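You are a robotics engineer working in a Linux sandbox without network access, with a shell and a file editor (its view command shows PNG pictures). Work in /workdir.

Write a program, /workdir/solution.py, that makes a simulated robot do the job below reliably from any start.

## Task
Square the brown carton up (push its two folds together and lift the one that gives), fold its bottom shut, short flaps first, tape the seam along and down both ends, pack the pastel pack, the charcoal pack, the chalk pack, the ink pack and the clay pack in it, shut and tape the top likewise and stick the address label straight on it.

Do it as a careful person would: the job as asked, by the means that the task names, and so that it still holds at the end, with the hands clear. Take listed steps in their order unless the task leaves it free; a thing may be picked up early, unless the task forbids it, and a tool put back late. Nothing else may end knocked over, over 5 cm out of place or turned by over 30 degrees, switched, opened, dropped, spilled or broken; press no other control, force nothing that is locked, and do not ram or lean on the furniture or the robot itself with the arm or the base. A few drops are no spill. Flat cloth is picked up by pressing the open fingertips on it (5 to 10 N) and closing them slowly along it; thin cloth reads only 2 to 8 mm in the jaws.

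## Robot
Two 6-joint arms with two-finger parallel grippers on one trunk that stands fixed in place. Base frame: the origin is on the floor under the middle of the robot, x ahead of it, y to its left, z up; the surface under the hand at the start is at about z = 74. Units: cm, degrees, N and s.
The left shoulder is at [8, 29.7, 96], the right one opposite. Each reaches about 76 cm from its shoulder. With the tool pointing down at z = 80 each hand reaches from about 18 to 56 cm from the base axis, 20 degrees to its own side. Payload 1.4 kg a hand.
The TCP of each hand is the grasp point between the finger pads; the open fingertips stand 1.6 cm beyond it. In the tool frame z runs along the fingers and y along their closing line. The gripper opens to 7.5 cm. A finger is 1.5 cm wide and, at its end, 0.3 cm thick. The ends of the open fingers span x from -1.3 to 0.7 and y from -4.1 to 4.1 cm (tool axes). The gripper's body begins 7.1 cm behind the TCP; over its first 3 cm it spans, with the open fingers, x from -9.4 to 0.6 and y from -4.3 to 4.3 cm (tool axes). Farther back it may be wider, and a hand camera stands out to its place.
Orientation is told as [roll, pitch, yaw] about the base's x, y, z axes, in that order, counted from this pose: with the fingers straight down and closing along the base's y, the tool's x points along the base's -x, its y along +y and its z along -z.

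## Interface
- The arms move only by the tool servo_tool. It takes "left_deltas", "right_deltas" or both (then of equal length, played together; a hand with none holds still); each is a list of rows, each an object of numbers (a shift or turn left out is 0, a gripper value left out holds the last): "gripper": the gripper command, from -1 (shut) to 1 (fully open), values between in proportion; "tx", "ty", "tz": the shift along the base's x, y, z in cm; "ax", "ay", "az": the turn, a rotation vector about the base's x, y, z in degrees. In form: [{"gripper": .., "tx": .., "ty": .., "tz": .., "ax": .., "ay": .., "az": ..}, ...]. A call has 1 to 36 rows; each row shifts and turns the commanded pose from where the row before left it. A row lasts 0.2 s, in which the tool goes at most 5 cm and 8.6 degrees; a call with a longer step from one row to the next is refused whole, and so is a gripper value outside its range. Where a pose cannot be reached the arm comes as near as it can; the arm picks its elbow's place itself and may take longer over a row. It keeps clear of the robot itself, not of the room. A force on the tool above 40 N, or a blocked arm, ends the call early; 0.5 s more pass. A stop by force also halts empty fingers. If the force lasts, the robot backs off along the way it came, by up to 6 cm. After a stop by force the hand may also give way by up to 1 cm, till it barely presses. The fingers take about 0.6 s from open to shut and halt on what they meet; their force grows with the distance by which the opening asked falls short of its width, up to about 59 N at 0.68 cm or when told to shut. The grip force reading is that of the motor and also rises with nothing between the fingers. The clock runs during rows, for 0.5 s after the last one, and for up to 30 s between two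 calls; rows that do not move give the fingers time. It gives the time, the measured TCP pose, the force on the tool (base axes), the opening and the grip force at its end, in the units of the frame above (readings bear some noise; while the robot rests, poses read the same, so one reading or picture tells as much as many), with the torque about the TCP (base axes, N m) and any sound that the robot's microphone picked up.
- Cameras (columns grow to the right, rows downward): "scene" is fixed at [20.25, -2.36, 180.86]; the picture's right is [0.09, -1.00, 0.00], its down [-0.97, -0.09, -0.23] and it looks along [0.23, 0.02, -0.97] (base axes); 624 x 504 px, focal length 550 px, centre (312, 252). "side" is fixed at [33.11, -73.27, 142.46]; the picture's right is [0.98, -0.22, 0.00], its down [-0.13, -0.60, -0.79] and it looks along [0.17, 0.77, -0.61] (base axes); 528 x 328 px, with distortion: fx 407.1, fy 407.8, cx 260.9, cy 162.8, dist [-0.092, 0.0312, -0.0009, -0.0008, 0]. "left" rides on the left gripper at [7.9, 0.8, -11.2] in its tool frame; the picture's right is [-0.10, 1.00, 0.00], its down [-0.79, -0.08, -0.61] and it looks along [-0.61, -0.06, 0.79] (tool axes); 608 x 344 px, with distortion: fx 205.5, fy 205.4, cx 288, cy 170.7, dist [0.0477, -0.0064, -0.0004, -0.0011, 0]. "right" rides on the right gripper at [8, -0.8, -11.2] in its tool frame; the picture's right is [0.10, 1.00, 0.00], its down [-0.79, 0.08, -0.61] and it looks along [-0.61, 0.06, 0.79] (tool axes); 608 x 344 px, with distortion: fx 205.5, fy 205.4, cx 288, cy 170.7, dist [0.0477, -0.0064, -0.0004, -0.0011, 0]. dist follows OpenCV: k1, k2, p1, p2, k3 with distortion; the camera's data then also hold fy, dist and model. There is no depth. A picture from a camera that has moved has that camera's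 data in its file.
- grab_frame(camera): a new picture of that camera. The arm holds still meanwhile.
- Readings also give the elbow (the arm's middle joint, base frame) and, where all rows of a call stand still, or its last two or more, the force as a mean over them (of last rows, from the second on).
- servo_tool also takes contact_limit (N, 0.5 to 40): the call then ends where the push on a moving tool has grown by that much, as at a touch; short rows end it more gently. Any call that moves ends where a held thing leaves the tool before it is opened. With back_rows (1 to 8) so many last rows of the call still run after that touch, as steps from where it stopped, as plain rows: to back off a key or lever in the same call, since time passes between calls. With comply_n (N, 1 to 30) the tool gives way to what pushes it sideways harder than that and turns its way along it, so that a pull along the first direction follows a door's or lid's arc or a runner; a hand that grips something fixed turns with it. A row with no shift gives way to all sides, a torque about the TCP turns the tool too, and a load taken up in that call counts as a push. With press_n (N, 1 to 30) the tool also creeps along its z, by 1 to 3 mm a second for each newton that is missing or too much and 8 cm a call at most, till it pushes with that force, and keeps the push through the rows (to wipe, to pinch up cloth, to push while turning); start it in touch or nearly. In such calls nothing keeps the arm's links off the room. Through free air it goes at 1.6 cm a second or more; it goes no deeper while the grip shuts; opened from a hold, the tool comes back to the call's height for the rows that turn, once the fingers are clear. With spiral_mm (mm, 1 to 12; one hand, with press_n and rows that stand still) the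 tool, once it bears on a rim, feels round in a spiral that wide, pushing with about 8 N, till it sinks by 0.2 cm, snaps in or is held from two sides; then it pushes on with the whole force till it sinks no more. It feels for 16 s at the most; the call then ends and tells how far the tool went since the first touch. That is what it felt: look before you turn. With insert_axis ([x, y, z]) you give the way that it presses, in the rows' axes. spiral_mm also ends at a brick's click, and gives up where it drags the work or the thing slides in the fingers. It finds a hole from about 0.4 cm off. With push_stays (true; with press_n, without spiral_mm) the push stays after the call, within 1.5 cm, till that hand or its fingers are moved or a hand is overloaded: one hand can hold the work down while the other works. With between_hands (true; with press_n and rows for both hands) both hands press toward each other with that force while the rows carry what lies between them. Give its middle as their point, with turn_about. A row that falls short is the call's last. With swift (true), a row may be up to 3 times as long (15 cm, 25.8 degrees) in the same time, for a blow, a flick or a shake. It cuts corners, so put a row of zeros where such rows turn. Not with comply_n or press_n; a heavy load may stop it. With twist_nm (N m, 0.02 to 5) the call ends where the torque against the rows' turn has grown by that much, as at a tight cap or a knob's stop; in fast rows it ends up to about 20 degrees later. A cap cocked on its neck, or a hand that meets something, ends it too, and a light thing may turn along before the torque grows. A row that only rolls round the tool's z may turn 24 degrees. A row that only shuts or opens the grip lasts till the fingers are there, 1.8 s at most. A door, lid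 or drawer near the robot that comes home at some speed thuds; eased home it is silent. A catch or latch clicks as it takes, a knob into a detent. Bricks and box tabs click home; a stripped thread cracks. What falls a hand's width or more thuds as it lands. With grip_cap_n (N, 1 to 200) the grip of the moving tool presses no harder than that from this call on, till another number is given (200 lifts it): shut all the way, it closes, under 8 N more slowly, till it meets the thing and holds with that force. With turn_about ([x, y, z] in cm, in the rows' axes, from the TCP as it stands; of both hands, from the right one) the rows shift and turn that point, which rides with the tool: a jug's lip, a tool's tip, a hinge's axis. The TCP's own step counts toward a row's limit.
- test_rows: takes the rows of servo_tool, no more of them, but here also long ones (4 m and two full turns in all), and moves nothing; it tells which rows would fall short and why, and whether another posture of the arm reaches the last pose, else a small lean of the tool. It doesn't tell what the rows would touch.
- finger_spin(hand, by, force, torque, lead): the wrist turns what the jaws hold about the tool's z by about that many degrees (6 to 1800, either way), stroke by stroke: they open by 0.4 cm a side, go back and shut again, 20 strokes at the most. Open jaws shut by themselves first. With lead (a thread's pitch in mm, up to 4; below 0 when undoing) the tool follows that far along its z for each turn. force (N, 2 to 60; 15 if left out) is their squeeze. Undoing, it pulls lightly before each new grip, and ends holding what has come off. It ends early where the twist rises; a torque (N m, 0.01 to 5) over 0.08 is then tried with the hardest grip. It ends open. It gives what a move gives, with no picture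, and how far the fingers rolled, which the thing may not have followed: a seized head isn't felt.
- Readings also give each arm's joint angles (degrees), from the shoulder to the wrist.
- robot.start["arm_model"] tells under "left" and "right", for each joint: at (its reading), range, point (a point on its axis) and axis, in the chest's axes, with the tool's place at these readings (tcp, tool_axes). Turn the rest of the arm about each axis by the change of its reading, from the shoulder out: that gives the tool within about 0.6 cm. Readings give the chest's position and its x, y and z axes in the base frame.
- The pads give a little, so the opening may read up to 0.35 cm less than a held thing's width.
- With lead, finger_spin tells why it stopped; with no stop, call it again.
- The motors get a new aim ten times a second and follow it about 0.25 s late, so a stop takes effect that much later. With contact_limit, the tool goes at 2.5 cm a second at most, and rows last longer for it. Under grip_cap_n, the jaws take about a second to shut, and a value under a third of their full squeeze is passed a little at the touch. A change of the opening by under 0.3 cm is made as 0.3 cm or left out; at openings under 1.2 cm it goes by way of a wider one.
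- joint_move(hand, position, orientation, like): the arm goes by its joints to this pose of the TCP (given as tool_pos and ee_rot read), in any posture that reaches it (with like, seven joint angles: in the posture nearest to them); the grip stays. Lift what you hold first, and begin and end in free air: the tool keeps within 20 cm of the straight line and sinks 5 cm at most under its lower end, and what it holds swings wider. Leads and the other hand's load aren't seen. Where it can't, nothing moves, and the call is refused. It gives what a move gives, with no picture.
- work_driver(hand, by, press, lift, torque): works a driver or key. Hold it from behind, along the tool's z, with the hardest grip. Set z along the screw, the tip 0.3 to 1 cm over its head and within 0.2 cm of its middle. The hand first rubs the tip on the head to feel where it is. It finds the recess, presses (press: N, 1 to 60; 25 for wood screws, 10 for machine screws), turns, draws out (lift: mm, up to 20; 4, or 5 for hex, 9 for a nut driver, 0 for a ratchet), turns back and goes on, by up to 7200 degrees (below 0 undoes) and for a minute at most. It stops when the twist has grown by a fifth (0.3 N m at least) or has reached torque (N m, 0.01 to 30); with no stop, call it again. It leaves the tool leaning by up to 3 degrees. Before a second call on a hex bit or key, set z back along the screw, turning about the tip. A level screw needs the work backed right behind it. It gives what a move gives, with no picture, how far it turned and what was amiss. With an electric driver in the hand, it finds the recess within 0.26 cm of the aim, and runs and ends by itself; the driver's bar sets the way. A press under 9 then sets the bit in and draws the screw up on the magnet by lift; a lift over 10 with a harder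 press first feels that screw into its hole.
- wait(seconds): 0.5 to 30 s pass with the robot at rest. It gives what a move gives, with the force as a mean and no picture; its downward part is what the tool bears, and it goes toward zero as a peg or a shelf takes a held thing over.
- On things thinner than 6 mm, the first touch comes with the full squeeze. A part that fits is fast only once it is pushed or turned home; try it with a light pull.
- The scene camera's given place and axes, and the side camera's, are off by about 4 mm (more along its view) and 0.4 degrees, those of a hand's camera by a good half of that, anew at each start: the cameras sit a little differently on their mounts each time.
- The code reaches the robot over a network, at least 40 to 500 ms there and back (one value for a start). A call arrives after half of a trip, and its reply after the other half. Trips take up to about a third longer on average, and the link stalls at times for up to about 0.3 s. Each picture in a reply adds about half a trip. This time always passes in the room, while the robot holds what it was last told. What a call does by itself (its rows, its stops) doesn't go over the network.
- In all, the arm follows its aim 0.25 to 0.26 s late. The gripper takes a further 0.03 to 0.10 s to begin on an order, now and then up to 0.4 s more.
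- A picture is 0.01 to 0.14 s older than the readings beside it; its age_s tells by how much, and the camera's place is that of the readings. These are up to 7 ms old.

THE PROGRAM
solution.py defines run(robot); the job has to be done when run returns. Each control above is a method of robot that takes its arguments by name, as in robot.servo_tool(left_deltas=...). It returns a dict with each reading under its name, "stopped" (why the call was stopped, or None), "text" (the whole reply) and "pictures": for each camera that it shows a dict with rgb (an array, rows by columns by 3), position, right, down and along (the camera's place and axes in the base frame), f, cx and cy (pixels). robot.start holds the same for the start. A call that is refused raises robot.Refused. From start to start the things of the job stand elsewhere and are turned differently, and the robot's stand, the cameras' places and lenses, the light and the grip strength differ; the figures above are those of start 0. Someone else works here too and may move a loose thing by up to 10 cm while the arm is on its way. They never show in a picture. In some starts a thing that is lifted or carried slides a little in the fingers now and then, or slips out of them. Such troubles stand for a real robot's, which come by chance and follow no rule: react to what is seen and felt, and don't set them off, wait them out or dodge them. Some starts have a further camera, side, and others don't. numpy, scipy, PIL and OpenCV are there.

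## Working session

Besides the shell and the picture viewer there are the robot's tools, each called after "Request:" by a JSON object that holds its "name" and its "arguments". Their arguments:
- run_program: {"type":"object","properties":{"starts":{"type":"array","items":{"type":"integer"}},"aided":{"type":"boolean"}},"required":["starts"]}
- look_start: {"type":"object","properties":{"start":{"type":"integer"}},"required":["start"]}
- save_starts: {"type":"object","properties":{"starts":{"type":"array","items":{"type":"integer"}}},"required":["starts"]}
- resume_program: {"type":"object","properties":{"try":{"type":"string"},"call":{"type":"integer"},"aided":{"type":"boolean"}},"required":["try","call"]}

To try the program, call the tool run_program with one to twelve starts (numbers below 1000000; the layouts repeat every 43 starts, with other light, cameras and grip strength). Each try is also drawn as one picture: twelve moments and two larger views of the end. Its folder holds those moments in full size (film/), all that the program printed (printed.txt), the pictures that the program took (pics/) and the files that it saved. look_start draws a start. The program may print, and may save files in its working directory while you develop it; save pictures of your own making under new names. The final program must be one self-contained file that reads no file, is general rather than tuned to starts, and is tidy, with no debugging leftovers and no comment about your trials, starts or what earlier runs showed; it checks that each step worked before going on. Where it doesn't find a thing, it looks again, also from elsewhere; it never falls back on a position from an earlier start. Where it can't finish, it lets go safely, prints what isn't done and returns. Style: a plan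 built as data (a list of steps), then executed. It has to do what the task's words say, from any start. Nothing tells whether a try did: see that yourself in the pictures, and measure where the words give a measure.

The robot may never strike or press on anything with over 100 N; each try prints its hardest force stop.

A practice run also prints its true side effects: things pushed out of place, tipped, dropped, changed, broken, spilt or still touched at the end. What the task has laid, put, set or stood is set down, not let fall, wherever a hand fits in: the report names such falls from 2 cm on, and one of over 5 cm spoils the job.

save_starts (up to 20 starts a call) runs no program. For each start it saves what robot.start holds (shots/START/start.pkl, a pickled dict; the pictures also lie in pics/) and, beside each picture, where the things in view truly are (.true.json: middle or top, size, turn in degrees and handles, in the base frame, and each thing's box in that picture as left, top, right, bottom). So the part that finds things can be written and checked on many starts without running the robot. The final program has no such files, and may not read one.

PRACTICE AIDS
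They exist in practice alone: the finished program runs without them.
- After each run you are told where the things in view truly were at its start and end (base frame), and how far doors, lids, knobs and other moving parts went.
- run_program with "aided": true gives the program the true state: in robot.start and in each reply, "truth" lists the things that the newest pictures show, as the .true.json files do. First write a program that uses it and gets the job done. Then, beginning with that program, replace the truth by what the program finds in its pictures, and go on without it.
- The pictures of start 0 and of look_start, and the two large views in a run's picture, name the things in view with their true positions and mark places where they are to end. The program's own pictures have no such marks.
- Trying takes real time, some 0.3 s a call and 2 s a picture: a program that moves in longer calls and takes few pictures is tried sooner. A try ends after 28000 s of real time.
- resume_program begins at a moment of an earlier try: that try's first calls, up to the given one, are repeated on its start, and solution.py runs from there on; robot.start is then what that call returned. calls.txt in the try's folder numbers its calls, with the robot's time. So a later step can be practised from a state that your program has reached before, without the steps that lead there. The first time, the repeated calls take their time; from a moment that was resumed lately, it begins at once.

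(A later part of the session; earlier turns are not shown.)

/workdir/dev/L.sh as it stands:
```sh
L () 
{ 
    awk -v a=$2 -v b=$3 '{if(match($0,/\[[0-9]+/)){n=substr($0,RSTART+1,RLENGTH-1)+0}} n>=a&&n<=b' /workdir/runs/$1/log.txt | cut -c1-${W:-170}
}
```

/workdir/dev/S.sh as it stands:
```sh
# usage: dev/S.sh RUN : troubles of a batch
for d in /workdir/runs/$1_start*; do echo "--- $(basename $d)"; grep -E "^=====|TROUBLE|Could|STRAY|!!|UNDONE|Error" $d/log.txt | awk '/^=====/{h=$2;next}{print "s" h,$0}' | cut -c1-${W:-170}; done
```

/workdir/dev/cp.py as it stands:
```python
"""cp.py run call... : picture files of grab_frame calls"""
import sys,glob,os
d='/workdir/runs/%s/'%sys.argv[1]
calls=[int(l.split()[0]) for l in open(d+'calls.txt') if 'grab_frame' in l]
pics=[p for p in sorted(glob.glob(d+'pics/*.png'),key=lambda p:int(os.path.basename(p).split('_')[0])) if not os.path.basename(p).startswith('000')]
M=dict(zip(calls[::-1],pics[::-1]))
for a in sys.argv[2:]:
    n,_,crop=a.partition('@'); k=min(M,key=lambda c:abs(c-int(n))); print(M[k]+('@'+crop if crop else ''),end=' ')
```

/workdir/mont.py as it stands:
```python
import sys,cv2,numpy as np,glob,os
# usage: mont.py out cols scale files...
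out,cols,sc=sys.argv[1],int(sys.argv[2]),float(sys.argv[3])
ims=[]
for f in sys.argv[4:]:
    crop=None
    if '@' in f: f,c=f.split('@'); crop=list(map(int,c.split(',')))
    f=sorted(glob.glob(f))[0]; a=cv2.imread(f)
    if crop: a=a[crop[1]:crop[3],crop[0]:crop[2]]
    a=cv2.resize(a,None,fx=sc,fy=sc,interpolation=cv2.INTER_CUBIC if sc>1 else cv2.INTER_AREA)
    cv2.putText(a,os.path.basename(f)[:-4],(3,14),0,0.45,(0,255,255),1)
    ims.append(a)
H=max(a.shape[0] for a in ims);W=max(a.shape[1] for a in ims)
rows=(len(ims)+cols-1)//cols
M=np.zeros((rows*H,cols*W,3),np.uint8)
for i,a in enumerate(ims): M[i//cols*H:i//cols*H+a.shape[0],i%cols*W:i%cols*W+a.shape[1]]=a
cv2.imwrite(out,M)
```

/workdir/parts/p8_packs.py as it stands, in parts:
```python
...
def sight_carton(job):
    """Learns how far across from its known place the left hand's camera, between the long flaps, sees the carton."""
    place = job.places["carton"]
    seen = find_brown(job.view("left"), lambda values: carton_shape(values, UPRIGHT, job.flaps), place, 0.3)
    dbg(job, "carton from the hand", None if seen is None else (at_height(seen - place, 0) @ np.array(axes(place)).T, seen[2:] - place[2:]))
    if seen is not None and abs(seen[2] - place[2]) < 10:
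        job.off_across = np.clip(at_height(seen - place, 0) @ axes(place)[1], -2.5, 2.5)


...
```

```bash
cd /workdir; bash dev/S.sh 137
```

```text
--- 137_start3
s18 TROUBLE [568] Failed pack:248 > stow:232
s18 Could not pack the ink pack: the hand did not get down into the carton
s18 TROUBLE [626] Failed pack:248 > stow:232
s18 Could not pack the ink pack: the hand did not get down into the carton
s29 UNDONE []
--- 137_start37
s21 TROUBLE [701] Failed fold_short:173 > finish:146
s21 Could not fold the top's left short flap: the fingers slid off the left flap
s21 TROUBLE [745] Failed fold_short:173 > finish:146
s21 Could not fold the top's left short flap: the fingers slid off the left flap
s21 TROUBLE [789] Failed fold_short:173 > finish:146
s21 Could not fold the top's left short flap: the fingers slid off the left flap
s29 UNDONE ["fold the top's left short flap", "fold the top's far long flap", "fold the top's near long flap", 'tape the top', "check the top's tape", 'take the label', '
--- 137_start44
s29 UNDONE []
--- 137_start47
s29 UNDONE []
--- 137_start49
s21 TROUBLE [676] Failed fold_short:173 > finish:146
s21 Could not fold the top's left short flap: the fingers slid off the left flap
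s21 TROUBLE [720] Failed fold_short:173 > finish:146
s21 Could not fold the top's left short flap: the fingers slid off the left flap
s21 TROUBLE [764] Failed fold_short:173 > finish:146
s21 Could not fold the top's left short flap: the fingers slid off the left flap
s29 UNDONE ["fold the top's left short flap", "fold the top's far long flap", "fold the top's near long flap", 'tape the top', "check the top's tape", 'take the label', '
--- 137_start51
s19 TROUBLE [629] Failed pack:248 > stow:232
s19 Could not pack the clay pack: the hand did not get down into the carton
s20 TROUBLE [706] Failed fold_short:173 > finish:146
s20 Could not fold the top's right short flap: the fingers slid off the right flap
s26 TROUBLE [1032] Failed take_label:36 > travel:340 > route:27 > route:311
s26 Could not take the label: the right arm cannot reach [ 58. -18.  82.]
s26 TROUBLE [1041] Failed take_label:36 > travel:340 > route:27 > route:311
s26 Could not take the label: the right arm cannot reach [ 58. -18.  82.]
s26 TROUBLE [1045] Failed take_label:36 > travel:340 > route:27 > route:311
--- 137_start54
s15    !! [414] stopped in row 1 (left hand): the held thing left the tool; the commanded pose is now the measured one
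s15 TROUBLE [414] Failed pack:248 > stow:221 > travel:345
s15 Could not pack the pastel pack: the move was stopped: stopped in row 1 (left hand): the held thing left the tool; the commanded pose is now the measured one
s20 TROUBLE [652] Failed fold_short:173 > finish:146
s20 Could not fold the top's right short flap: the fingers slid off the right flap
s24    !! [799] stopped in row 7 (right hand): the held thing left the tool; the commanded pose is now the measured one
s24 TROUBLE [799] Failed tape:252 > fetch_gun:91 > take_gun:53 > line:276 > follow:273 > play:238
s24 Could not tape the top: the move was stopped: stopped in row 7 (right hand): the held thing left the tool; the commanded pose is now the measured one
s29 UNDONE []
--- 137_start56
s10 TROUBLE [203] Failed fold_long:199 > finish:146
s10 Could not fold the bottom's far long flap: the fingers slid off the far flap
s19 TROUBLE [632] Failed pack:248 > stow:232
s19 Could not pack the clay pack: the hand did not get down into the carton
s29 UNDONE []
--- 137_start58
s29 UNDONE []
--- 137_start60
s12    !! [346] ["right hand out of reach, approached as far as the arm can: row 1 (row 1: the arm would meet the robot's body; short by 0.3 cm and 0.0 degrees)"]
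s12    !! [347] ["right hand out of reach, approached as far as the arm can: row 1 (row 1: the arm would meet the robot's body; short by 0.4 cm and 0.0 degrees)"]
s12    !! [349] ["right hand out of reach, approached as far as the arm can: row 1 (row 1: the arm would meet the robot's body; short by 0.4 cm and 0.0 degrees)"]
s12    !! [350] ["right hand out of reach, approached as far as the arm can: row 1 (row 1: the arm would meet the robot's body; short by 0.4 cm and 0.0 degrees)"]
s12    !! [352] ["right hand out of reach, approached as far as the arm can: row 1 (row 1: the arm would meet the robot's body; short by 0.4 cm and 0.0 degrees)"]
s12    !! [353] ["right hand out of reach, approached as far as the arm can: row 1 (row 1: the arm would meet the robot's body; short by 0.4 cm and 0.0 degrees)"]
s12    !! [355] ["right hand out of reach, approached as far as the arm can: row 1 (row 1: the arm would meet the robot's body; short by 0.4 cm and 0.0 degrees)"]
s12    !! [356] ["right hand out of reach, approached as far as the arm can: row 1 (row 1: the arm would meet the robot's body; short by 0.4 cm and 0.0 degrees)"]
s12    !! [358] ["right hand out of reach, approached as far as the arm can: row 1 (row 1: the arm would meet the robot's body; short by 0.4 cm and 0.0 degrees)"]
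s12    !! [359] ["right hand out of reach, approached as far as the arm can: row 1 (row 1: the arm would meet the robot's body; short by 0.4 cm and 0.0 degrees)"]
s12 TROUBLE [364] Failed tape:264 > tape_down_second_end:238
s12 Could not tape the bottom: the roller slipped back over the edge
s29 UNDONE []
--- 137_start61
s17    !! [535] stopped in row 5 (left hand): the held thing left the tool; the commanded pose is now the measured one
s17 TROUBLE [535] Failed pack:248 > stow:221 > travel:345
s17 Could not pack the chalk pack: the move was stopped: stopped in row 5 (left hand): the held thing left the tool; the commanded pose is now the measured one
s18 TROUBLE [626] Failed pack:248 > stow:232
s18 Could not pack the ink pack: the hand did not get down into the carton
s18 TROUBLE [685] Failed pack:248 > stow:232
s18 Could not pack the ink pack: the hand did not get down into the carton
s18    !! [742] ["left hand out of reach, approached as far as the arm can: row 1 (row 1: the arm can't take that pose from this posture; short by 0.0 cm and 3.0 degrees)
s29 UNDONE []
--- 137_start7
s12    !! [284] stopped in row 24 (right hand): the held thing left the tool; the commanded pose is now the measured one
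s12 TROUBLE [284] Failed tape:260 > tape_up_first_end:193 > travel:345
s12 Could not tape the bottom: the move was stopped: stopped in row 24 (right hand): the held thing left the tool; the commanded pose is now the measured one
s12 [288 t555] STRAYED left [ 3.7 -3.6  4.4] [ -9.5 -10.3  -0.1] 
s12 TROUBLE [302] Failed tape:252 > fetch_gun:87 > find:120
s12 Could not tape the bottom: the gun is nowhere to be seen
s12 TROUBLE [317] Failed tape:252 > fetch_gun:87 > find:120
s12 Could not tape the bottom: the gun is nowhere to be seen
s29 TROUBLE [331] Failed return_gun:103 > fetch_gun:87 > find:120
s29 Could not put the gun back: the gun is nowhere to be seen
s29 TROUBLE [345] Failed return_gun:103 > fetch_gun:87 > find:120
```

```bash
cd /workdir; for s in 37 60 3 44 47 49 51 54 56 58 61; do echo "--- $s"; grep -E "stowed|berth|from the hand" runs/137_start$s/log.txt | cut -c1-130 | sed 's/^\[\([0-9]*\) t[0-9]*\]/\1/; s/carton from the hand/HAND/'; done
```

```text
--- 37
455 HAND [[ 0.1 -0.1], [ 1.7 -0.2]] 
463 stowed pastel 4.7 1.0 [-2.6 -0.1  6.3] | s -0.1 b 3.4 z [75.4, 78.8] yaw -1 tilt 10
471 berth pastel [0.5 2.3] | s 0.5 b 2.3 z [75.5, 77.9] yaw 0 tilt 0
503 HAND [[0.3 0.1], [ 1.7 -1.1]] 
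511 stowed charcoal -4.5 0.6 [-0.1  0.6  2.2] | s -0.2 b -3.6 z [75.4, 78.2] yaw 0 tilt 7
519 berth charcoal [ 0.1 -3.6] | s -0.4 b -3.8 z [75.4, 77.6] yaw 0 tilt 0
543 stowed chalk -3.9 0.6 [-1.9  1.4  4.6] | s -0.0 b -3.2 z [77.5, 81.2] yaw -90 tilt 6
551 berth chalk [ 0.2 -3.5] | s -0.0 b -3.3 z [77.3, 80.4] yaw -90 tilt 2
570 HAND [[ 0.6 -0.4], [ 1.2 -0.4]] 
578 stowed ink 4 2.3 [-6.6  1.5 10.6] | s -0.4 b 3.9 z [79.9, 84.3] yaw -1 tilt 6
586 stowed ink 3 1.9 [-1.8 -4.4 14.3] | s -0.8 b 1.8 z [79.9, 84.0] yaw -2 tilt 2
594 stowed ink 2 1.6 [-0.8 -3.6 11.2] | s -0.7 b 1.0 z [79.8, 84.2] yaw -2 tilt 4
602 berth ink [-0.2  1.9] | s -0.6 b 1.4 z [79.9, 83.9] yaw -1 tilt 0
626 stowed clay -4 -0.2 [ 2.1 -0.2  9.4] | s -0.1 b -3.9 z [78.3, 84.0] yaw -90 tilt 31
634 berth clay [-0.1 -3.9] | s -0.1 b -3.8 z [78.6, 83.6] yaw -90 tilt 24
--- 60
566 HAND [[-1.   0.6], [-3.8 -3.3]] 
574 stowed pastel 4.7 0.5 [-1.7 -0.3  3.5] | s 0.1 b 3.5 z [74.8, 78.3] yaw -1 tilt 11
582 berth pastel [0.2 2.7] | s 0.3 b 2.7 z [74.7, 77.2] yaw 0 tilt 0
598 HAND [[-0.7  0.8], [-1.9 -2.9]] 
606 stowed charcoal -4.5 0.6 [-0.6  0.6  3.1] | s 0.2 b -3.4 z [74.7, 78.7] yaw 1 tilt 10
614 berth charcoal [-0.1 -3.3] | s 0.0 b -3.5 z [74.7, 76.9] yaw 3 tilt 0
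660 stowed chalk -3.9 0.2 [0.3 0.9 1.3] | s 0.5 b -3.1 z [76.9, 80.3] yaw 89 tilt 5
668 berth chalk [ 0.7 -3.1] | s 0.5 b -3.1 z [76.9, 80.0] yaw -90 tilt 2
685 HAND [[-1.3  0.8], [-1.1 -4.4]] 
693 stowed ink 4 2.2 [-6.9  1.5 15.7] | s 0.3 b 1.7 z [79.9, 83.9] yaw 0 tilt 1
701 stowed ink 3 1.9 [-4.5  0.4 10.9] | s 0.2 b -0.0 z [79.8, 84.0] yaw 0 tilt 2
709 stowed ink 2 1.7 [-1.8 -2.6 13.3] | s 0.0 b -0.4 z [79.8, 84.1] yaw 0 tilt 4
717 berth ink [0.4 0.5] | s 0.0 b -0.2 z [79.8, 84.0] yaw 0 tilt 2
738 stowed clay -4 0.5 [-1.   1.3 11.8] | s 0.2 b -4.0 z [79.6, 85.9] yaw -89 tilt 40
746 berth clay None | s 0.0 b -4.0 z [79.7, 85.9] yaw -89 tilt 38
--- 3
420 HAND [[-0.3 -0.5], [ 3.3 -0.4]] 
428 stowed pastel 4.7 1.0 [-1.3 -1.7  4.9] | s -0.3 b 3.4 z [75.0, 78.6] yaw 0 tilt 10
436 berth pastel [0.2 2.2] | s 0.0 b 2.1 z [75.1, 77.6] yaw 0 tilt 0
455 HAND [[-0.3 -0.4], [ 3.7 -0.1]] 
463 stowed charcoal -4.5 1.1 [-0.7  1.2  2.5] | s -0.3 b -3.3 z [74.9, 78.9] yaw 1 tilt 10
471 berth charcoal None | s -0.5 b -3.3 z [74.9, 77.1] yaw 3 tilt 0
498 stowed chalk -3.9 0.5 [1.1 1.4 3.3] | s -0.1 b -3.3 z [77.5, 80.7] yaw -90 tilt 4
506 berth chalk None | s -0.2 b -3.3 z [76.9, 80.0] yaw -90 tilt 2
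534 HAND [[ 3.8 -1.1], [-0.1  0.4]] 
542 stowed ink 4 2.4 [-5.3  1.5 14.3] | s 0.1 b 0.4 z [79.8, 84.1] yaw 0 tilt 4
550 stowed ink 3 2.1 [-7.   2.4 14. ] | s 0.7 b -2.1 z [79.7, 83.9] yaw -1 tilt 3
558 stowed ink 2 1.9 [-2.8 -2.2 14.5] | s 0.1 b -2.0 z [79.7, 84.0] yaw 1 tilt 4
566 stowed ink 5 2.1 [-5.6  1.9 10.2] | s 0.7 b 2.2 z [79.9, 84.3] yaw 1 tilt 5
592 HAND [[ 2.9 -1.3], [0.5 0.8]] 
600 stowed ink 4 2.6 [-3.5 -3.4 17.1] | s -0.7 b 2.6 z [79.9, 84.2] yaw -1 tilt 4
608 stowed ink 3 2.4 [-6.8  2.8 13.6] | s 0.2 b 0.6 z [79.8, 84.1] yaw -1 tilt 4
616 stowed ink 2 2.3 [-5.7  3.2 13. ] | s 0.4 b -0.4 z [79.8, 84.1] yaw -1 tilt 5
624 stowed ink 5 2.2 [-1.9 -0.5  8.8] | s 0.1 b 4.6 z [79.9, 84.7] yaw 0 tilt 12
649 HAND [[ 2.8 -1. ], [3.6 2.3]] 
657 stowed ink 4 2.1 [-0.9  0.2  9. ] | s -0.1 b 5.0 z [79.8, 84.8] yaw 0 tilt 14
665 stowed ink 3 1.8 [-2.7 -0.1  9.1] | s 0.3 b 0.6 z [79.8, 84.3] yaw -2 tilt 7
673 stowed ink 2 1.6 [-3.1  0.2  7.9] | s 0.5 b -1.0 z [79.6, 84.1] yaw -3 tilt 7
681 berth ink None | s 0.9 b -3.8 z [76.9, 81.1] yaw 51 tilt 90
720 stowed clay -4 1.0 [ 0.2  1.2 10.7] | s -0.0 b -3.9 z [80.9, 83.7] yaw -90 tilt 3
728 berth clay [-1.3 -2.4] | s -0.1 b -4.0 z [81.1, 83.5] yaw -90 tilt 0
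--- 44
439 HAND [[-0.6 -0.5], [ 0.5 -2.2]] 
447 stowed pastel 4.7 0.4 [-0.9 -0.7  3.6] | s 0.5 b 3.3 z [74.8, 78.2] yaw -1 tilt 10
455 berth pastel [0.8 2.6] | s 0.6 b 2.7 z [74.9, 77.3] yaw 0 tilt 0
469 HAND [[-0.7 -0.5], [ 0. -2.]] 
477 stowed charcoal -4.5 1.1 [-1.1  0.3  2. ] | s -1.0 b -2.8 z [75.4, 78.5] yaw 1 tilt 6
485 berth charcoal [-0.8 -2.8] | s -1.0 b -2.8 z [74.7, 77.0] yaw 1 tilt 0
509 stowed chalk -3.9 1.0 [1.1 0.8 6.5] | s -0.1 b -3.0 z [76.4, 82.6] yaw 88 tilt 26
517 berth chalk [-0.2 -3.5] | s -0.2 b -3.3 z [76.9, 79.7] yaw -90 tilt 0
534 HAND [[-0.3 -0.6], [ 1.6 -0.5]] 
542 stowed ink 4 0.5 [ 0.4 -0.2  1.9] | s 0.1 b 3.4 z [78.1, 82.9] yaw 0 tilt 10
550 berth ink [0.  3.7] | s 0.0 b 3.6 z [77.1, 81.1] yaw 1 tilt 0
574 stowed clay -4 1.3 [2.6 0.6 9.4] | s -0.2 b -3.9 z [80.7, 84.4] yaw -90 tilt 10
582 berth clay [-0.  -2.7] | s -0.2 b -3.0 z [78.7, 83.3] yaw 88 tilt 18
--- 47
418 HAND [[-0.5  0.6], [1.1 0.7]] 
426 stowed pastel 4.7 0.6 [-1.7 -0.4  4.5] | s -0.2 b 3.5 z [74.8, 78.2] yaw 1 tilt 11
434 berth pastel None | s -0.1 b 2.7 z [74.8, 77.2] yaw 2 tilt 0
454 HAND [[-1.2  0.6], [1.6 0.8]] 
462 stowed charcoal -4.5 0.2 [-0.9  0.   1.9] | s 1.0 b -3.9 z [74.7, 77.6] yaw -1 tilt 11
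470 berth charcoal [ 1.  -3.8] | s 1.0 b -3.7 z [74.7, 76.9] yaw 0 tilt 0
494 stowed chalk -3.9 0.4 [ 1.  -0.8  4.2] | s 0.2 b -3.3 z [76.9, 80.8] yaw 88 tilt 10
502 berth chalk [-0.  -3.6] | s 0.1 b -3.3 z [76.9, 80.0] yaw 88 tilt 2
517 HAND [[3.7 0.4], [1.3 1.8]] 
525 stowed ink 4 2.1 [-3.   0.5  7.9] | s -0.1 b 4.6 z [79.9, 84.6] yaw 0 tilt 10
533 stowed ink 3 1.8 [-2.  -2.2  9.3] | s 0.0 b 1.9 z [79.9, 84.4] yaw -1 tilt 7
541 stowed ink 2 1.5 [ 0.6 -3.5 10.7] | s -0.4 b 0.3 z [79.8, 84.3] yaw -2 tilt 7
549 berth ink [0.1 0.8] | s -0.4 b 0.3 z [79.8, 84.0] yaw -2 tilt 2
573 stowed clay -4 -0.1 [ 1.6 -0.6 12. ] | s 0.3 b -4.1 z [77.8, 84.4] yaw 89 tilt 44
581 berth clay None | s 0.3 b -4.2 z [77.7, 84.4] yaw -90 tilt 46
--- 49
436 HAND [[-0.5  0.4], [3.7 0.2]] 
444 stowed pastel 4.7 0.9 [-1.6 -1.2  5.3] | s 0.2 b 3.3 z [75.1, 78.3] yaw -2 tilt 7
452 berth pastel [0.5 2.6] | s 0.3 b 2.7 z [75.3, 77.7] yaw 1 tilt 0
467 HAND [[-0.5  0.2], [ 1.1 -0.6]] 
475 stowed charcoal -4.5 0.8 [ 0.2 -1.5  4.4] | s -0.7 b -3.5 z [75.0, 79.3] yaw 1 tilt 12
483 berth charcoal [-0.6 -3.6] | s -0.8 b -3.4 z [75.1, 77.3] yaw 4 tilt 0
507 stowed chalk -3.9 0.3 [ 0.8 -0.7  3.2] | s 0.0 b -3.2 z [77.7, 80.6] yaw -89 tilt 0
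515 berth chalk [ 0.  -3.4] | s 0.0 b -3.3 z [77.0, 80.2] yaw -90 tilt 2
532 HAND [[ 1.5 -0.2], [-0.4 -0.6]] 
540 stowed ink 4 2.6 [-7.3  1.8 13.9] | s -0.1 b 1.6 z [79.9, 84.0] yaw -1 tilt 2
548 stowed ink 3 2.1 [-5.9  0.1 11.5] | s 0.1 b -0.5 z [79.8, 84.0] yaw -1 tilt 3
556 stowed ink 2 1.7 [-1.3 -3.6 10.8] | s 0.0 b -1.3 z [79.8, 84.1] yaw -1 tilt 4
564 berth ink [ 0.4 -0.5] | s -0.4 b -0.4 z [79.8, 84.0] yaw 4 tilt 2
585 stowed clay -4 2.2 [ 0.4  0.3 17.1] | s -0.4 b -3.9 z [82.6, 86.6] yaw -89 tilt 13
593 stowed clay -5 1.7 [ 3.4  1.3 11. ] | s 0.4 b -3.8 z [81.9, 86.8] yaw -90 tilt 22
601 berth clay None | s 0.1 b -4.3 z [79.7, 86.6] yaw -90 tilt 49
--- 51
458 HAND [[-1.  -0.3], [-2.3 -4.6]] 
466 stowed pastel 4.7 0.8 [-1.4 -0.6  3.8] | s 0.4 b 3.4 z [74.7, 78.4] yaw 0 tilt 10
474 berth pastel [0.2 2.1] | s 0.7 b 3.1 z [74.8, 77.2] yaw 0 tilt 1
491 HAND [[-0.9 -0.2], [-1.7 -4.5]] 
499 stowed charcoal -4.5 1.2 [ 0.7 -1.1  4.1] | s -0.9 b -2.8 z [74.7, 79.1] yaw 1 tilt 12
507 berth charcoal [-1.4 -2.7] | s -2.1 b -2.7 z [74.7, 76.9] yaw 5 tilt 0
532 stowed chalk -3.9 0.8 [ 1.3 -0.2  5.5] | s -0.1 b -3.5 z [77.6, 80.4] yaw -90 tilt 0
540 berth chalk [-0.3 -3.1] | s -0.1 b -3.4 z [76.8, 79.9] yaw -90 tilt 2
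557 HAND [[ 2.2 -0.1], [-1.  -3.3]] 
564 stowed ink 4 2.0 [-2.3  0.   8.2] | s -0.2 b 5.0 z [80.0, 84.9] yaw 0 tilt 12
572 stowed ink 3 1.4 [-3.3 -0.5  7.6] | s 0.1 b 0.3 z [79.8, 84.2] yaw -1 tilt 5
580 berth ink [-0.6 -1. ] | s 0.3 b -0.1 z [79.8, 84.0] yaw 4 tilt 2
603 stowed clay -4 2.0 [-1.8  1.8 16.6] | s -0.0 b -3.8 z [81.5, 86.7] yaw -88 tilt 25
611 stowed clay -5 1.9 [ 3.3 -0.1 14.3] | s -0.2 b -3.9 z [81.3, 86.7] yaw -89 tilt 28
619 stowed clay -6 1.8 [ 2.2 -1.2 12.8] | s -0.1 b -3.8 z [81.1, 86.7] yaw -90 tilt 29
627 stowed clay -3 3.6 [-1.7  2.6 24.4] | s -0.4 b 0.5 z [83.5, 88.7] yaw -90 tilt 25
661 stowed clay -4 0.3 [-1.9  1.5  5.9] | s -0.4 b -3.9 z [78.2, 85.1] yaw -88 tilt 48
669 berth clay [ 0.3 -3.8] | s -0.1 b -6.3 z [74.3, 81.3] yaw -90 tilt 90
--- 54
442 HAND [[-0.9 -0.1], [-1.8 -3.5]] 
450 stowed pastel 4.7 0.4 [-1.8 -0.1  2.3] | s 0.2 b 3.5 z [74.8, 78.3] yaw 0 tilt 11
458 berth pastel [0.4 2.9] | s 0.3 b 2.8 z [74.7, 77.2] yaw 2 tilt 0
486 HAND [[-0.8  0. ], [-1.6 -2.7]] 
494 stowed charcoal -4.5 0.8 [-2.5  0.8  3.8] | s 0.5 b -3.7 z [74.7, 78.5] yaw 1 tilt 10
502 berth charcoal None | s 0.5 b -3.6 z [74.7, 76.9] yaw -2 tilt 0
527 stowed chalk -3.9 -0.1 [1.  1.4 1.8] | s -0.2 b -3.2 z [77.3, 80.2] yaw -89 tilt 0
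535 berth chalk [-0.2  0.6] | s -0.2 b -3.3 z [76.9, 80.0] yaw -89 tilt 2
554 HAND [[-1. -0.], [-1.4 -2.6]] 
562 stowed ink 4 2.3 [-6.2  1.  11.9] | s -0.1 b 3.8 z [79.9, 84.1] yaw 1 tilt 3
570 stowed ink 3 1.8 [-4.  -5.  15.5] | s -0.8 b 1.6 z [79.9, 83.9] yaw 1 tilt 0
578 stowed ink 2 1.6 [-1.4 -4.6 11.7] | s -0.6 b 1.0 z [79.8, 84.1] yaw 1 tilt 4
586 berth ink [-0.6  2.5] | s -0.5 b 1.4 z [79.9, 84.0] yaw 1 tilt 2
608 stowed clay -4 1.0 [0.2 1.  8.5] | s -0.2 b -3.9 z [78.9, 84.8] yaw -90 tilt 34
616 berth clay [-0.1 -0.9] | s -0.2 b -3.6 z [79.6, 82.3] yaw -90 tilt 2
--- 56
448 HAND [[-0.9  0.2], [-0.7 -3.5]] 
456 stowed pastel 4.7 0.3 [-0.8  1.   2.1] | s -0.4 b 3.4 z [74.8, 78.2] yaw -2 tilt 11
464 berth pastel [-0.1  2.6] | s -0.1 b 2.7 z [74.8, 77.2] yaw 1 tilt 0
494 HAND [[-0.4  0.3], [-0.2 -2.2]] 
502 stowed charcoal -4.5 0.7 [-0.8  0.3  2. ] | s -1.2 b -3.0 z [75.5, 78.4] yaw -1 tilt 7
510 berth charcoal [-0.8 -3. ] | s -1.2 b -3.0 z [74.7, 76.9] yaw -2 tilt 0
534 stowed chalk -3.9 0.1 [ 1.2 -0.4  2.9] | s -0.1 b -3.3 z [77.9, 80.8] yaw -89 tilt 1
542 berth chalk [ 0.2 -3.2] | s -0.1 b -3.4 z [76.8, 80.0] yaw -89 tilt 2
557 HAND [[2.3 0.2], [-0.  -2.5]] 
565 stowed ink 4 0.5 [-1.9  0.2  2. ] | s -0.3 b 4.0 z [78.7, 83.3] yaw 0 tilt 8
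573 berth ink [-0.3  4. ] | s -0.4 b 3.9 z [77.1, 81.1] yaw 0 tilt 0
606 stowed clay -4 1.8 [ 2.3  0.8 15. ] | s 0.1 b -4.0 z [79.8, 85.9] yaw -90 tilt 36
614 stowed clay -5 1.9 [ 1.9  0.6 13.6] | s 0.4 b -3.9 z [79.8, 86.1] yaw 88 tilt 38
622 stowed clay -6 1.9 [ 4.   0.8 14.7] | s 0.3 b -4.0 z [79.8, 86.2] yaw 89 tilt 40
630 stowed clay -3 2.8 [-0.8  3.9 21.5] | s 0.5 b 0.6 z [81.2, 87.0] yaw -90 tilt 33
661 stowed clay -4 1.2 [ 0.5  0.3 10. ] | s -0.1 b -3.8 z [79.9, 83.9] yaw -89 tilt 14
669 berth clay [ 0. -4.] | s -0.2 b -4.0 z [79.6, 82.3] yaw -90 tilt 2
--- 58
412 HAND [[-0.3 -0.2], [ 2.3 -1.6]] 
420 stowed pastel 4.7 1.0 [-1.   0.1  4.9] | s 0.2 b 3.3 z [75.1, 78.5] yaw 0 tilt 9
428 berth pastel [0.6 2.5] | s 0.3 b 2.7 z [75.2, 77.6] yaw 1 tilt 0
459 HAND [[-0.7 -0.5], [-1.  -3.4]] 
467 stowed charcoal -4.5 1.2 [-1.6  1.7  1.8] | s -0.9 b -2.7 z [75.8, 78.7] yaw 0 tilt 6
475 berth charcoal None | s -0.9 b -2.7 z [75.0, 77.3] yaw -1 tilt 0
509 stowed chalk -3.9 1.2 [0.2 0.3 6.8] | s 0.1 b -3.1 z [76.5, 82.2] yaw -89 tilt 22
517 berth chalk [-0.2  0.2] | s -0.0 b -3.4 z [76.9, 79.8] yaw -90 tilt 0
533 HAND [[-1.2 -0.4], [ 1.8 -2.7]] 
540 stowed ink 4 0.3 [ 0.3 -2.7  2.2] | s 0.4 b 3.7 z [77.1, 81.6] yaw 1 tilt 6
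548 berth ink [0.3 3.7] | s 0.4 b 3.9 z [77.1, 81.1] yaw 0 tilt 0
584 stowed clay -4 0.1 [-0.7  1.3  3.3] | s -0.2 b -4.0 z [79.7, 82.1] yaw -89 tilt 0
592 berth clay None | s -0.2 b -4.0 z [79.7, 82.1] yaw -89 tilt 0
--- 61
468 HAND [[-0.4 -0.5], [0.5 1. ]] 
476 stowed pastel 4.7 1.4 [-2.7  0.2  6.8] | s 0.0 b 3.5 z [74.9, 78.3] yaw 0 tilt 10
484 berth pastel [0.5 2.6] | s 0.3 b 2.6 z [75.0, 77.4] yaw 2 tilt 0
501 HAND [[-0.8 -0.3], [ 0.1 -2. ]] 
509 stowed charcoal -4.5 0.8 [-1.2 -1.   3.9] | s 0.0 b -3.8 z [74.8, 78.5] yaw 1 tilt 9
517 berth charcoal None | s 0.1 b -3.6 z [74.8, 77.0] yaw 2 tilt 0
564 stowed chalk -3.9 0.8 [-0.3  1.4  5.5] | s 0.1 b -3.3 z [77.1, 80.2] yaw -90 tilt 2
572 berth chalk None | s 0.1 b -3.4 z [76.9, 80.0] yaw -90 tilt 2
592 HAND [[-0.5 -0.5], [-0.1 -0.3]] 
600 stowed ink 4 2.5 [-6.7  2.5 15.1] | s 0.0 b 1.2 z [79.9, 84.0] yaw 0 tilt 2
608 stowed ink 3 2.2 [-3.5 -1.9 14.6] | s -0.1 b -0.6 z [79.8, 84.0] yaw 0 tilt 2
616 stowed ink 2 2.0 [-3.5 -2.6 14.3] | s -0.1 b -1.2 z [79.8, 84.1] yaw 0 tilt 4
624 stowed ink 5 2.1 [-3.9 -0.2 10.4] | s 0.2 b 3.8 z [79.9, 84.6] yaw 0 tilt 10
651 HAND [[-0.6 -0.4], [ 0.4 -1.4]] 
659 stowed ink 4 2.5 [-8.4  1.7 14.5] | s -0.2 b 1.5 z [79.9, 84.2] yaw -1 tilt 4
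667 stowed ink 3 2.3 [-2.9 -1.  13.1] | s -0.7 b -0.5 z [79.7, 84.1] yaw 0 tilt 6
675 stowed ink 2 2.0 [-1.4 -3.2 13.2] | s -0.9 b -2.1 z [79.6, 84.0] yaw 0 tilt 6
683 stowed ink 5 2.2 [-3.7 -1.5 10.5] | s -1.1 b 0.0 z [79.7, 84.2] yaw 0 tilt 6
725 HAND [[ 0.7 -0.7], [-0.1 -0.7]] 
733 stowed ink 4 1.9 [-5.   1.   8.1] | s 0.4 b 4.0 z [79.9, 84.4] yaw 0 tilt 7
741 stowed ink 3 1.6 [-2.1 -4.6 13.1] | s -0.5 b 1.4 z [79.9, 84.2] yaw -1 tilt 4
751 berth ink [0.4 2.6] | s 0.3 b 1.6 z [79.9, 83.9] yaw 4 tilt 0
776 stowed clay -4 0.1 [ 1.8 -0.5  3.9] | s -0.0 b -3.9 z [78.9, 84.0] yaw -90 tilt 25
784 berth clay [-0.6 -0.7] | s -0.0 b -3.9 z [78.9, 84.0] yaw -90 tilt 25
```

```bash
cd /workdir; . dev/L.sh; W=200 L 137_start7 268 304; python3 mont.py v/m.png 3 1 $(python3 dev/cp.py 137_start7 289 290 291 292 293 294 295 296 297 298 299 300 301 302 2>/dev/null | tr ' ' '\n' | head -6); W=200 L 137_start51 1022 1034
```

```text
[271 t527] seam [ 0.9  0.4 -0.4] | c [40.4  0.8 86.6] yaw 157 shear 87 bb60 fb58 lb100 rb94
[273 t529] seam [ 0.9  0.4 -0.7] | c [40.4  0.7 86.6] yaw 157 shear 87 bb76 fb72 lb100 rb94
[275 t531] seam [ 0.8  0.4 -0.8] | c [40.4  0.7 86.6] yaw 157 shear 87 bb90 fb87 lb100 rb94
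[277 t534] seam [ 0.8  0.4 -0.5] | c [40.4  0.5 86.6] yaw 157 shear 87 bb90 fb89 lb100 rb94
[279 t535] seam [ 0.7 -0.1 -0.3] | c [40.4  0.6 86.6] yaw 157 shear 87 bb90 fb91 lb100 rb94
[281 t538] seam [ 0.3 -0.3 -0.3] | c [40.6  0.5 86.6] yaw 157 shear 87 bb90 fb91 lb100 rb94
[282 t538] lid 0.0 1302 
[283 t538] seek carton [ 40.5   1.  155.8  88. ] err [-0.2  0.5 -1.2] shear 87 bb90 fb91 lb100 rb94
   SOUND [284] heard: thud
   !! [284] stopped in row 24 (right hand): the held thing left the tool; the commanded pose is now the measured one
[284]  l t547.3 p[32.2  4.2 93.4] e[ 3.4 -3.7  6.7] r[-12. -11.   0.] m52 F[-2.7  1.6  4.4] w4.95
[284]  r t547.3 p[ 43.3 -16.4 122.8] e[10.7 25.1 38.3] r[-130.  -77.   87.] m28 F[ 0.4 -0.4 -1.4] w0.0
TROUBLE [284] Failed tape:260 > tape_up_first_end:193 > travel:345
Could not tape the bottom: the move was stopped: stopped in row 24 (right hand): the held thing left the tool; the commanded pose is now the measured one
[288 t555] STRAYED left [ 3.7 -3.6  4.4] [ -9.5 -10.3  -0.1] 
===== 12 tape the bottom
[293 t565] seek carton [ 42.3   0.6 156.7  89.4] err [-0.1  0.4 -1.3] shear 87 bb53 fb53 rb94
[294 t565] seek gun None 
[295 t565] seek gun None 
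[296 t565] seek gun None 
[298 t572] seek gun None 
[300 t576] seek gun None 
[302 t580] seek gun None 
TROUBLE [302] Failed tape:252 > fetch_gun:87 > find:120
Could not tape the bottom: the gun is nowhere to be seen
===== 12 tape the bottom
[1023 t1513] seek carton [40.5 -0.1 80.2 92.2] err [-0.2 -0.9  1.2] shear 87 bt90 ft90 lt98 rt94
[1023 t1513] steer 42 False 10 [40.5  0.  80. ] [40.3  0.4 85.5] [40.5 -0.1 80.2] 
[1025 t1516] seek carton [40.5 -0.2 80.7 92.3] err [-0.2 -0.9  1.7] shear 87 bt90 ft90 lt98 rt94
[1027 t1520] left [31. 33. 32. 31. 30. 30. 28. 32. 44.] 
[1029 t1523] right [59. 59. 60. 58. 57. 62. 58. 54. 49.] 
[1030 t1523] tape [35.2 14.8 17.  22.3 30.3 38.1 44.2 49.3 53.3 56.3] 
CHECKPOINT 25 call 1030 t 1523.9
===== 26 take the label
[1031 t1523] seek carton [40.6 -0.2 80.4 92.8] err [-0.1 -0.9  1.4] shear 87 bb90 bt90 fb90 ft90 lt98 rb90 rt94
[1032 t1523] seek label [ 62.7 -25.4 -62.7] err [ -1.8  -3.8 -86.7]
TROUBLE [1032] Failed take_label:36 > travel:340 > route:27 > route:311
Could not take the label: the right arm cannot reach [ 58. -18.  82.]
===== 26 take the label
```

View /workdir/runs/137_start7/film.png

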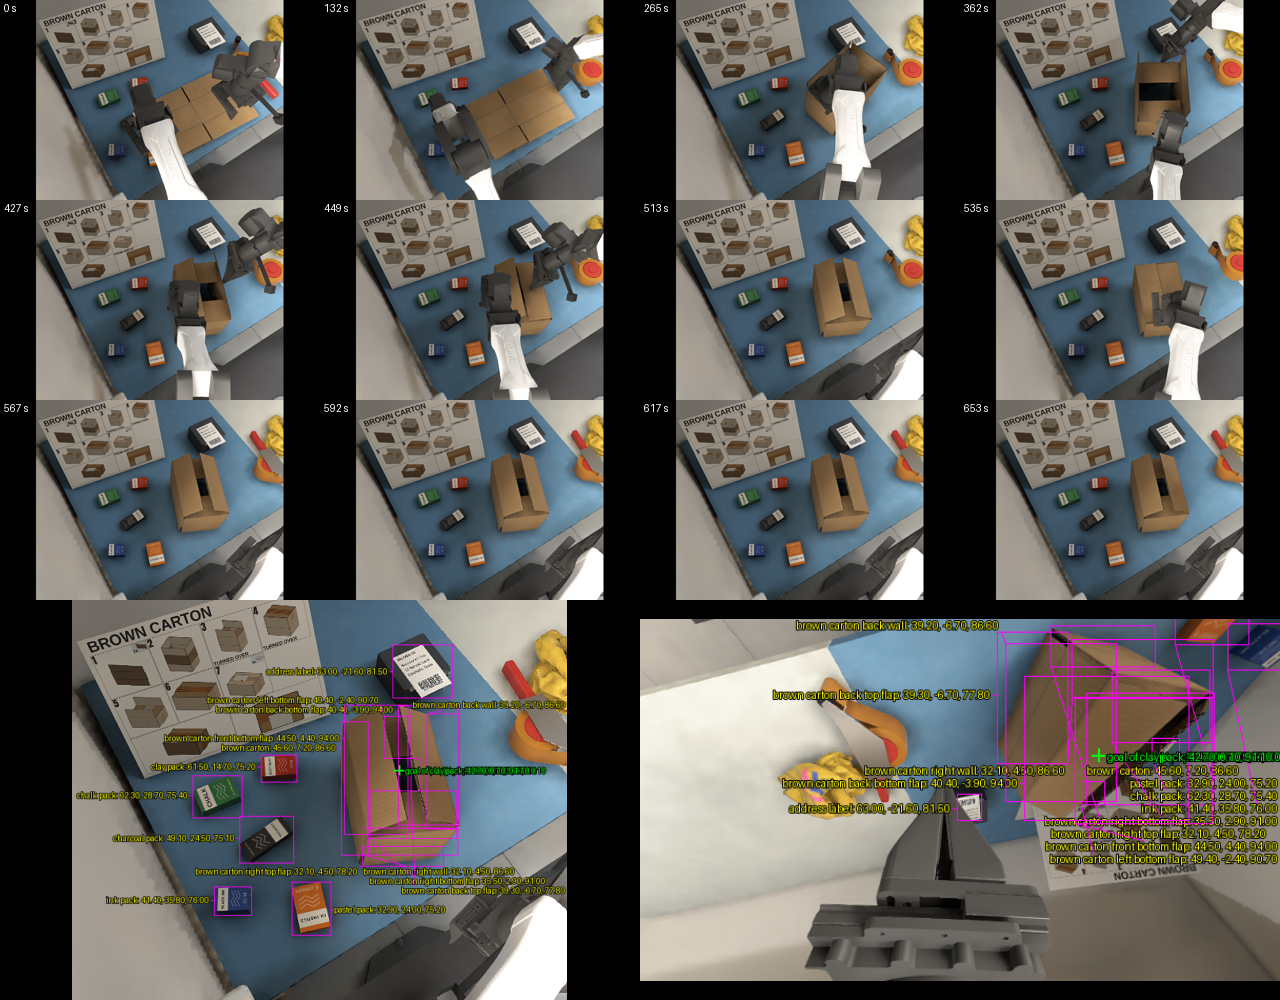

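```bash
cd /workdir; python3 mont.py v/m.png 3 0.9 $(python3 dev/cp.py 137_start7 294 296 298 300 302) $(python3 dev/cp.py 137_start51 1032); grep -n "gun" runs/137_start7/log.txt | head -20 | cut -c1-160
```

```text
5:[3 t7] seek gun [ 32.9 -28.6   1.7] err None
23:===== 4 lay the gun ready
24:[40 t86] seek gun [ 32.8 -28.6   1.7] err [-0.2  0.6  0.7]
25:[42 t94] seek gun [ 32.2 -28.6   0.9] err [-0.8  0.6 -0.1]
26:[47 t101] gun taken 2.2 | c [38.6 -2.  74.6] yaw 86 shear 2 
120:[232 t452] seek gun None 
121:[235 t463] seek gun [ 25.1 -39.8  16. ] err [ -3.8   5.1 -24. ]
122:[237 t468] seek gun [ 28.4 -44.2  40.6] err [-0.5  0.7  0.6]
123:[239 t473] seek gun [ 28.6 -44.1  40.3] err [-0.3  0.8  0.3]
124:[245 t482] gun taken 2.2 | c [40.4  0.6 86.6] yaw 157 shear 87 bb53 fb53 rb94
126:[254 t501] seek gun [ 27.9 -45.1  42.2] err [-0.7  0.6 -0.8]
127:[261 t512] gun taken 2.2 | c [40.4  0.6 86.6] yaw 157 shear 87 bb53 fb53 rb94
148:[294 t565] seek gun None 
149:[295 t565] seek gun None 
150:[296 t565] seek gun None 
151:[298 t572] seek gun None 
152:[300 t576] seek gun None 
153:[302 t580] seek gun None 
154:TROUBLE [302] Failed tape:252 > fetch_gun:87 > find:120
155:Could not tape the bottom: the gun is nowhere to be seen
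```

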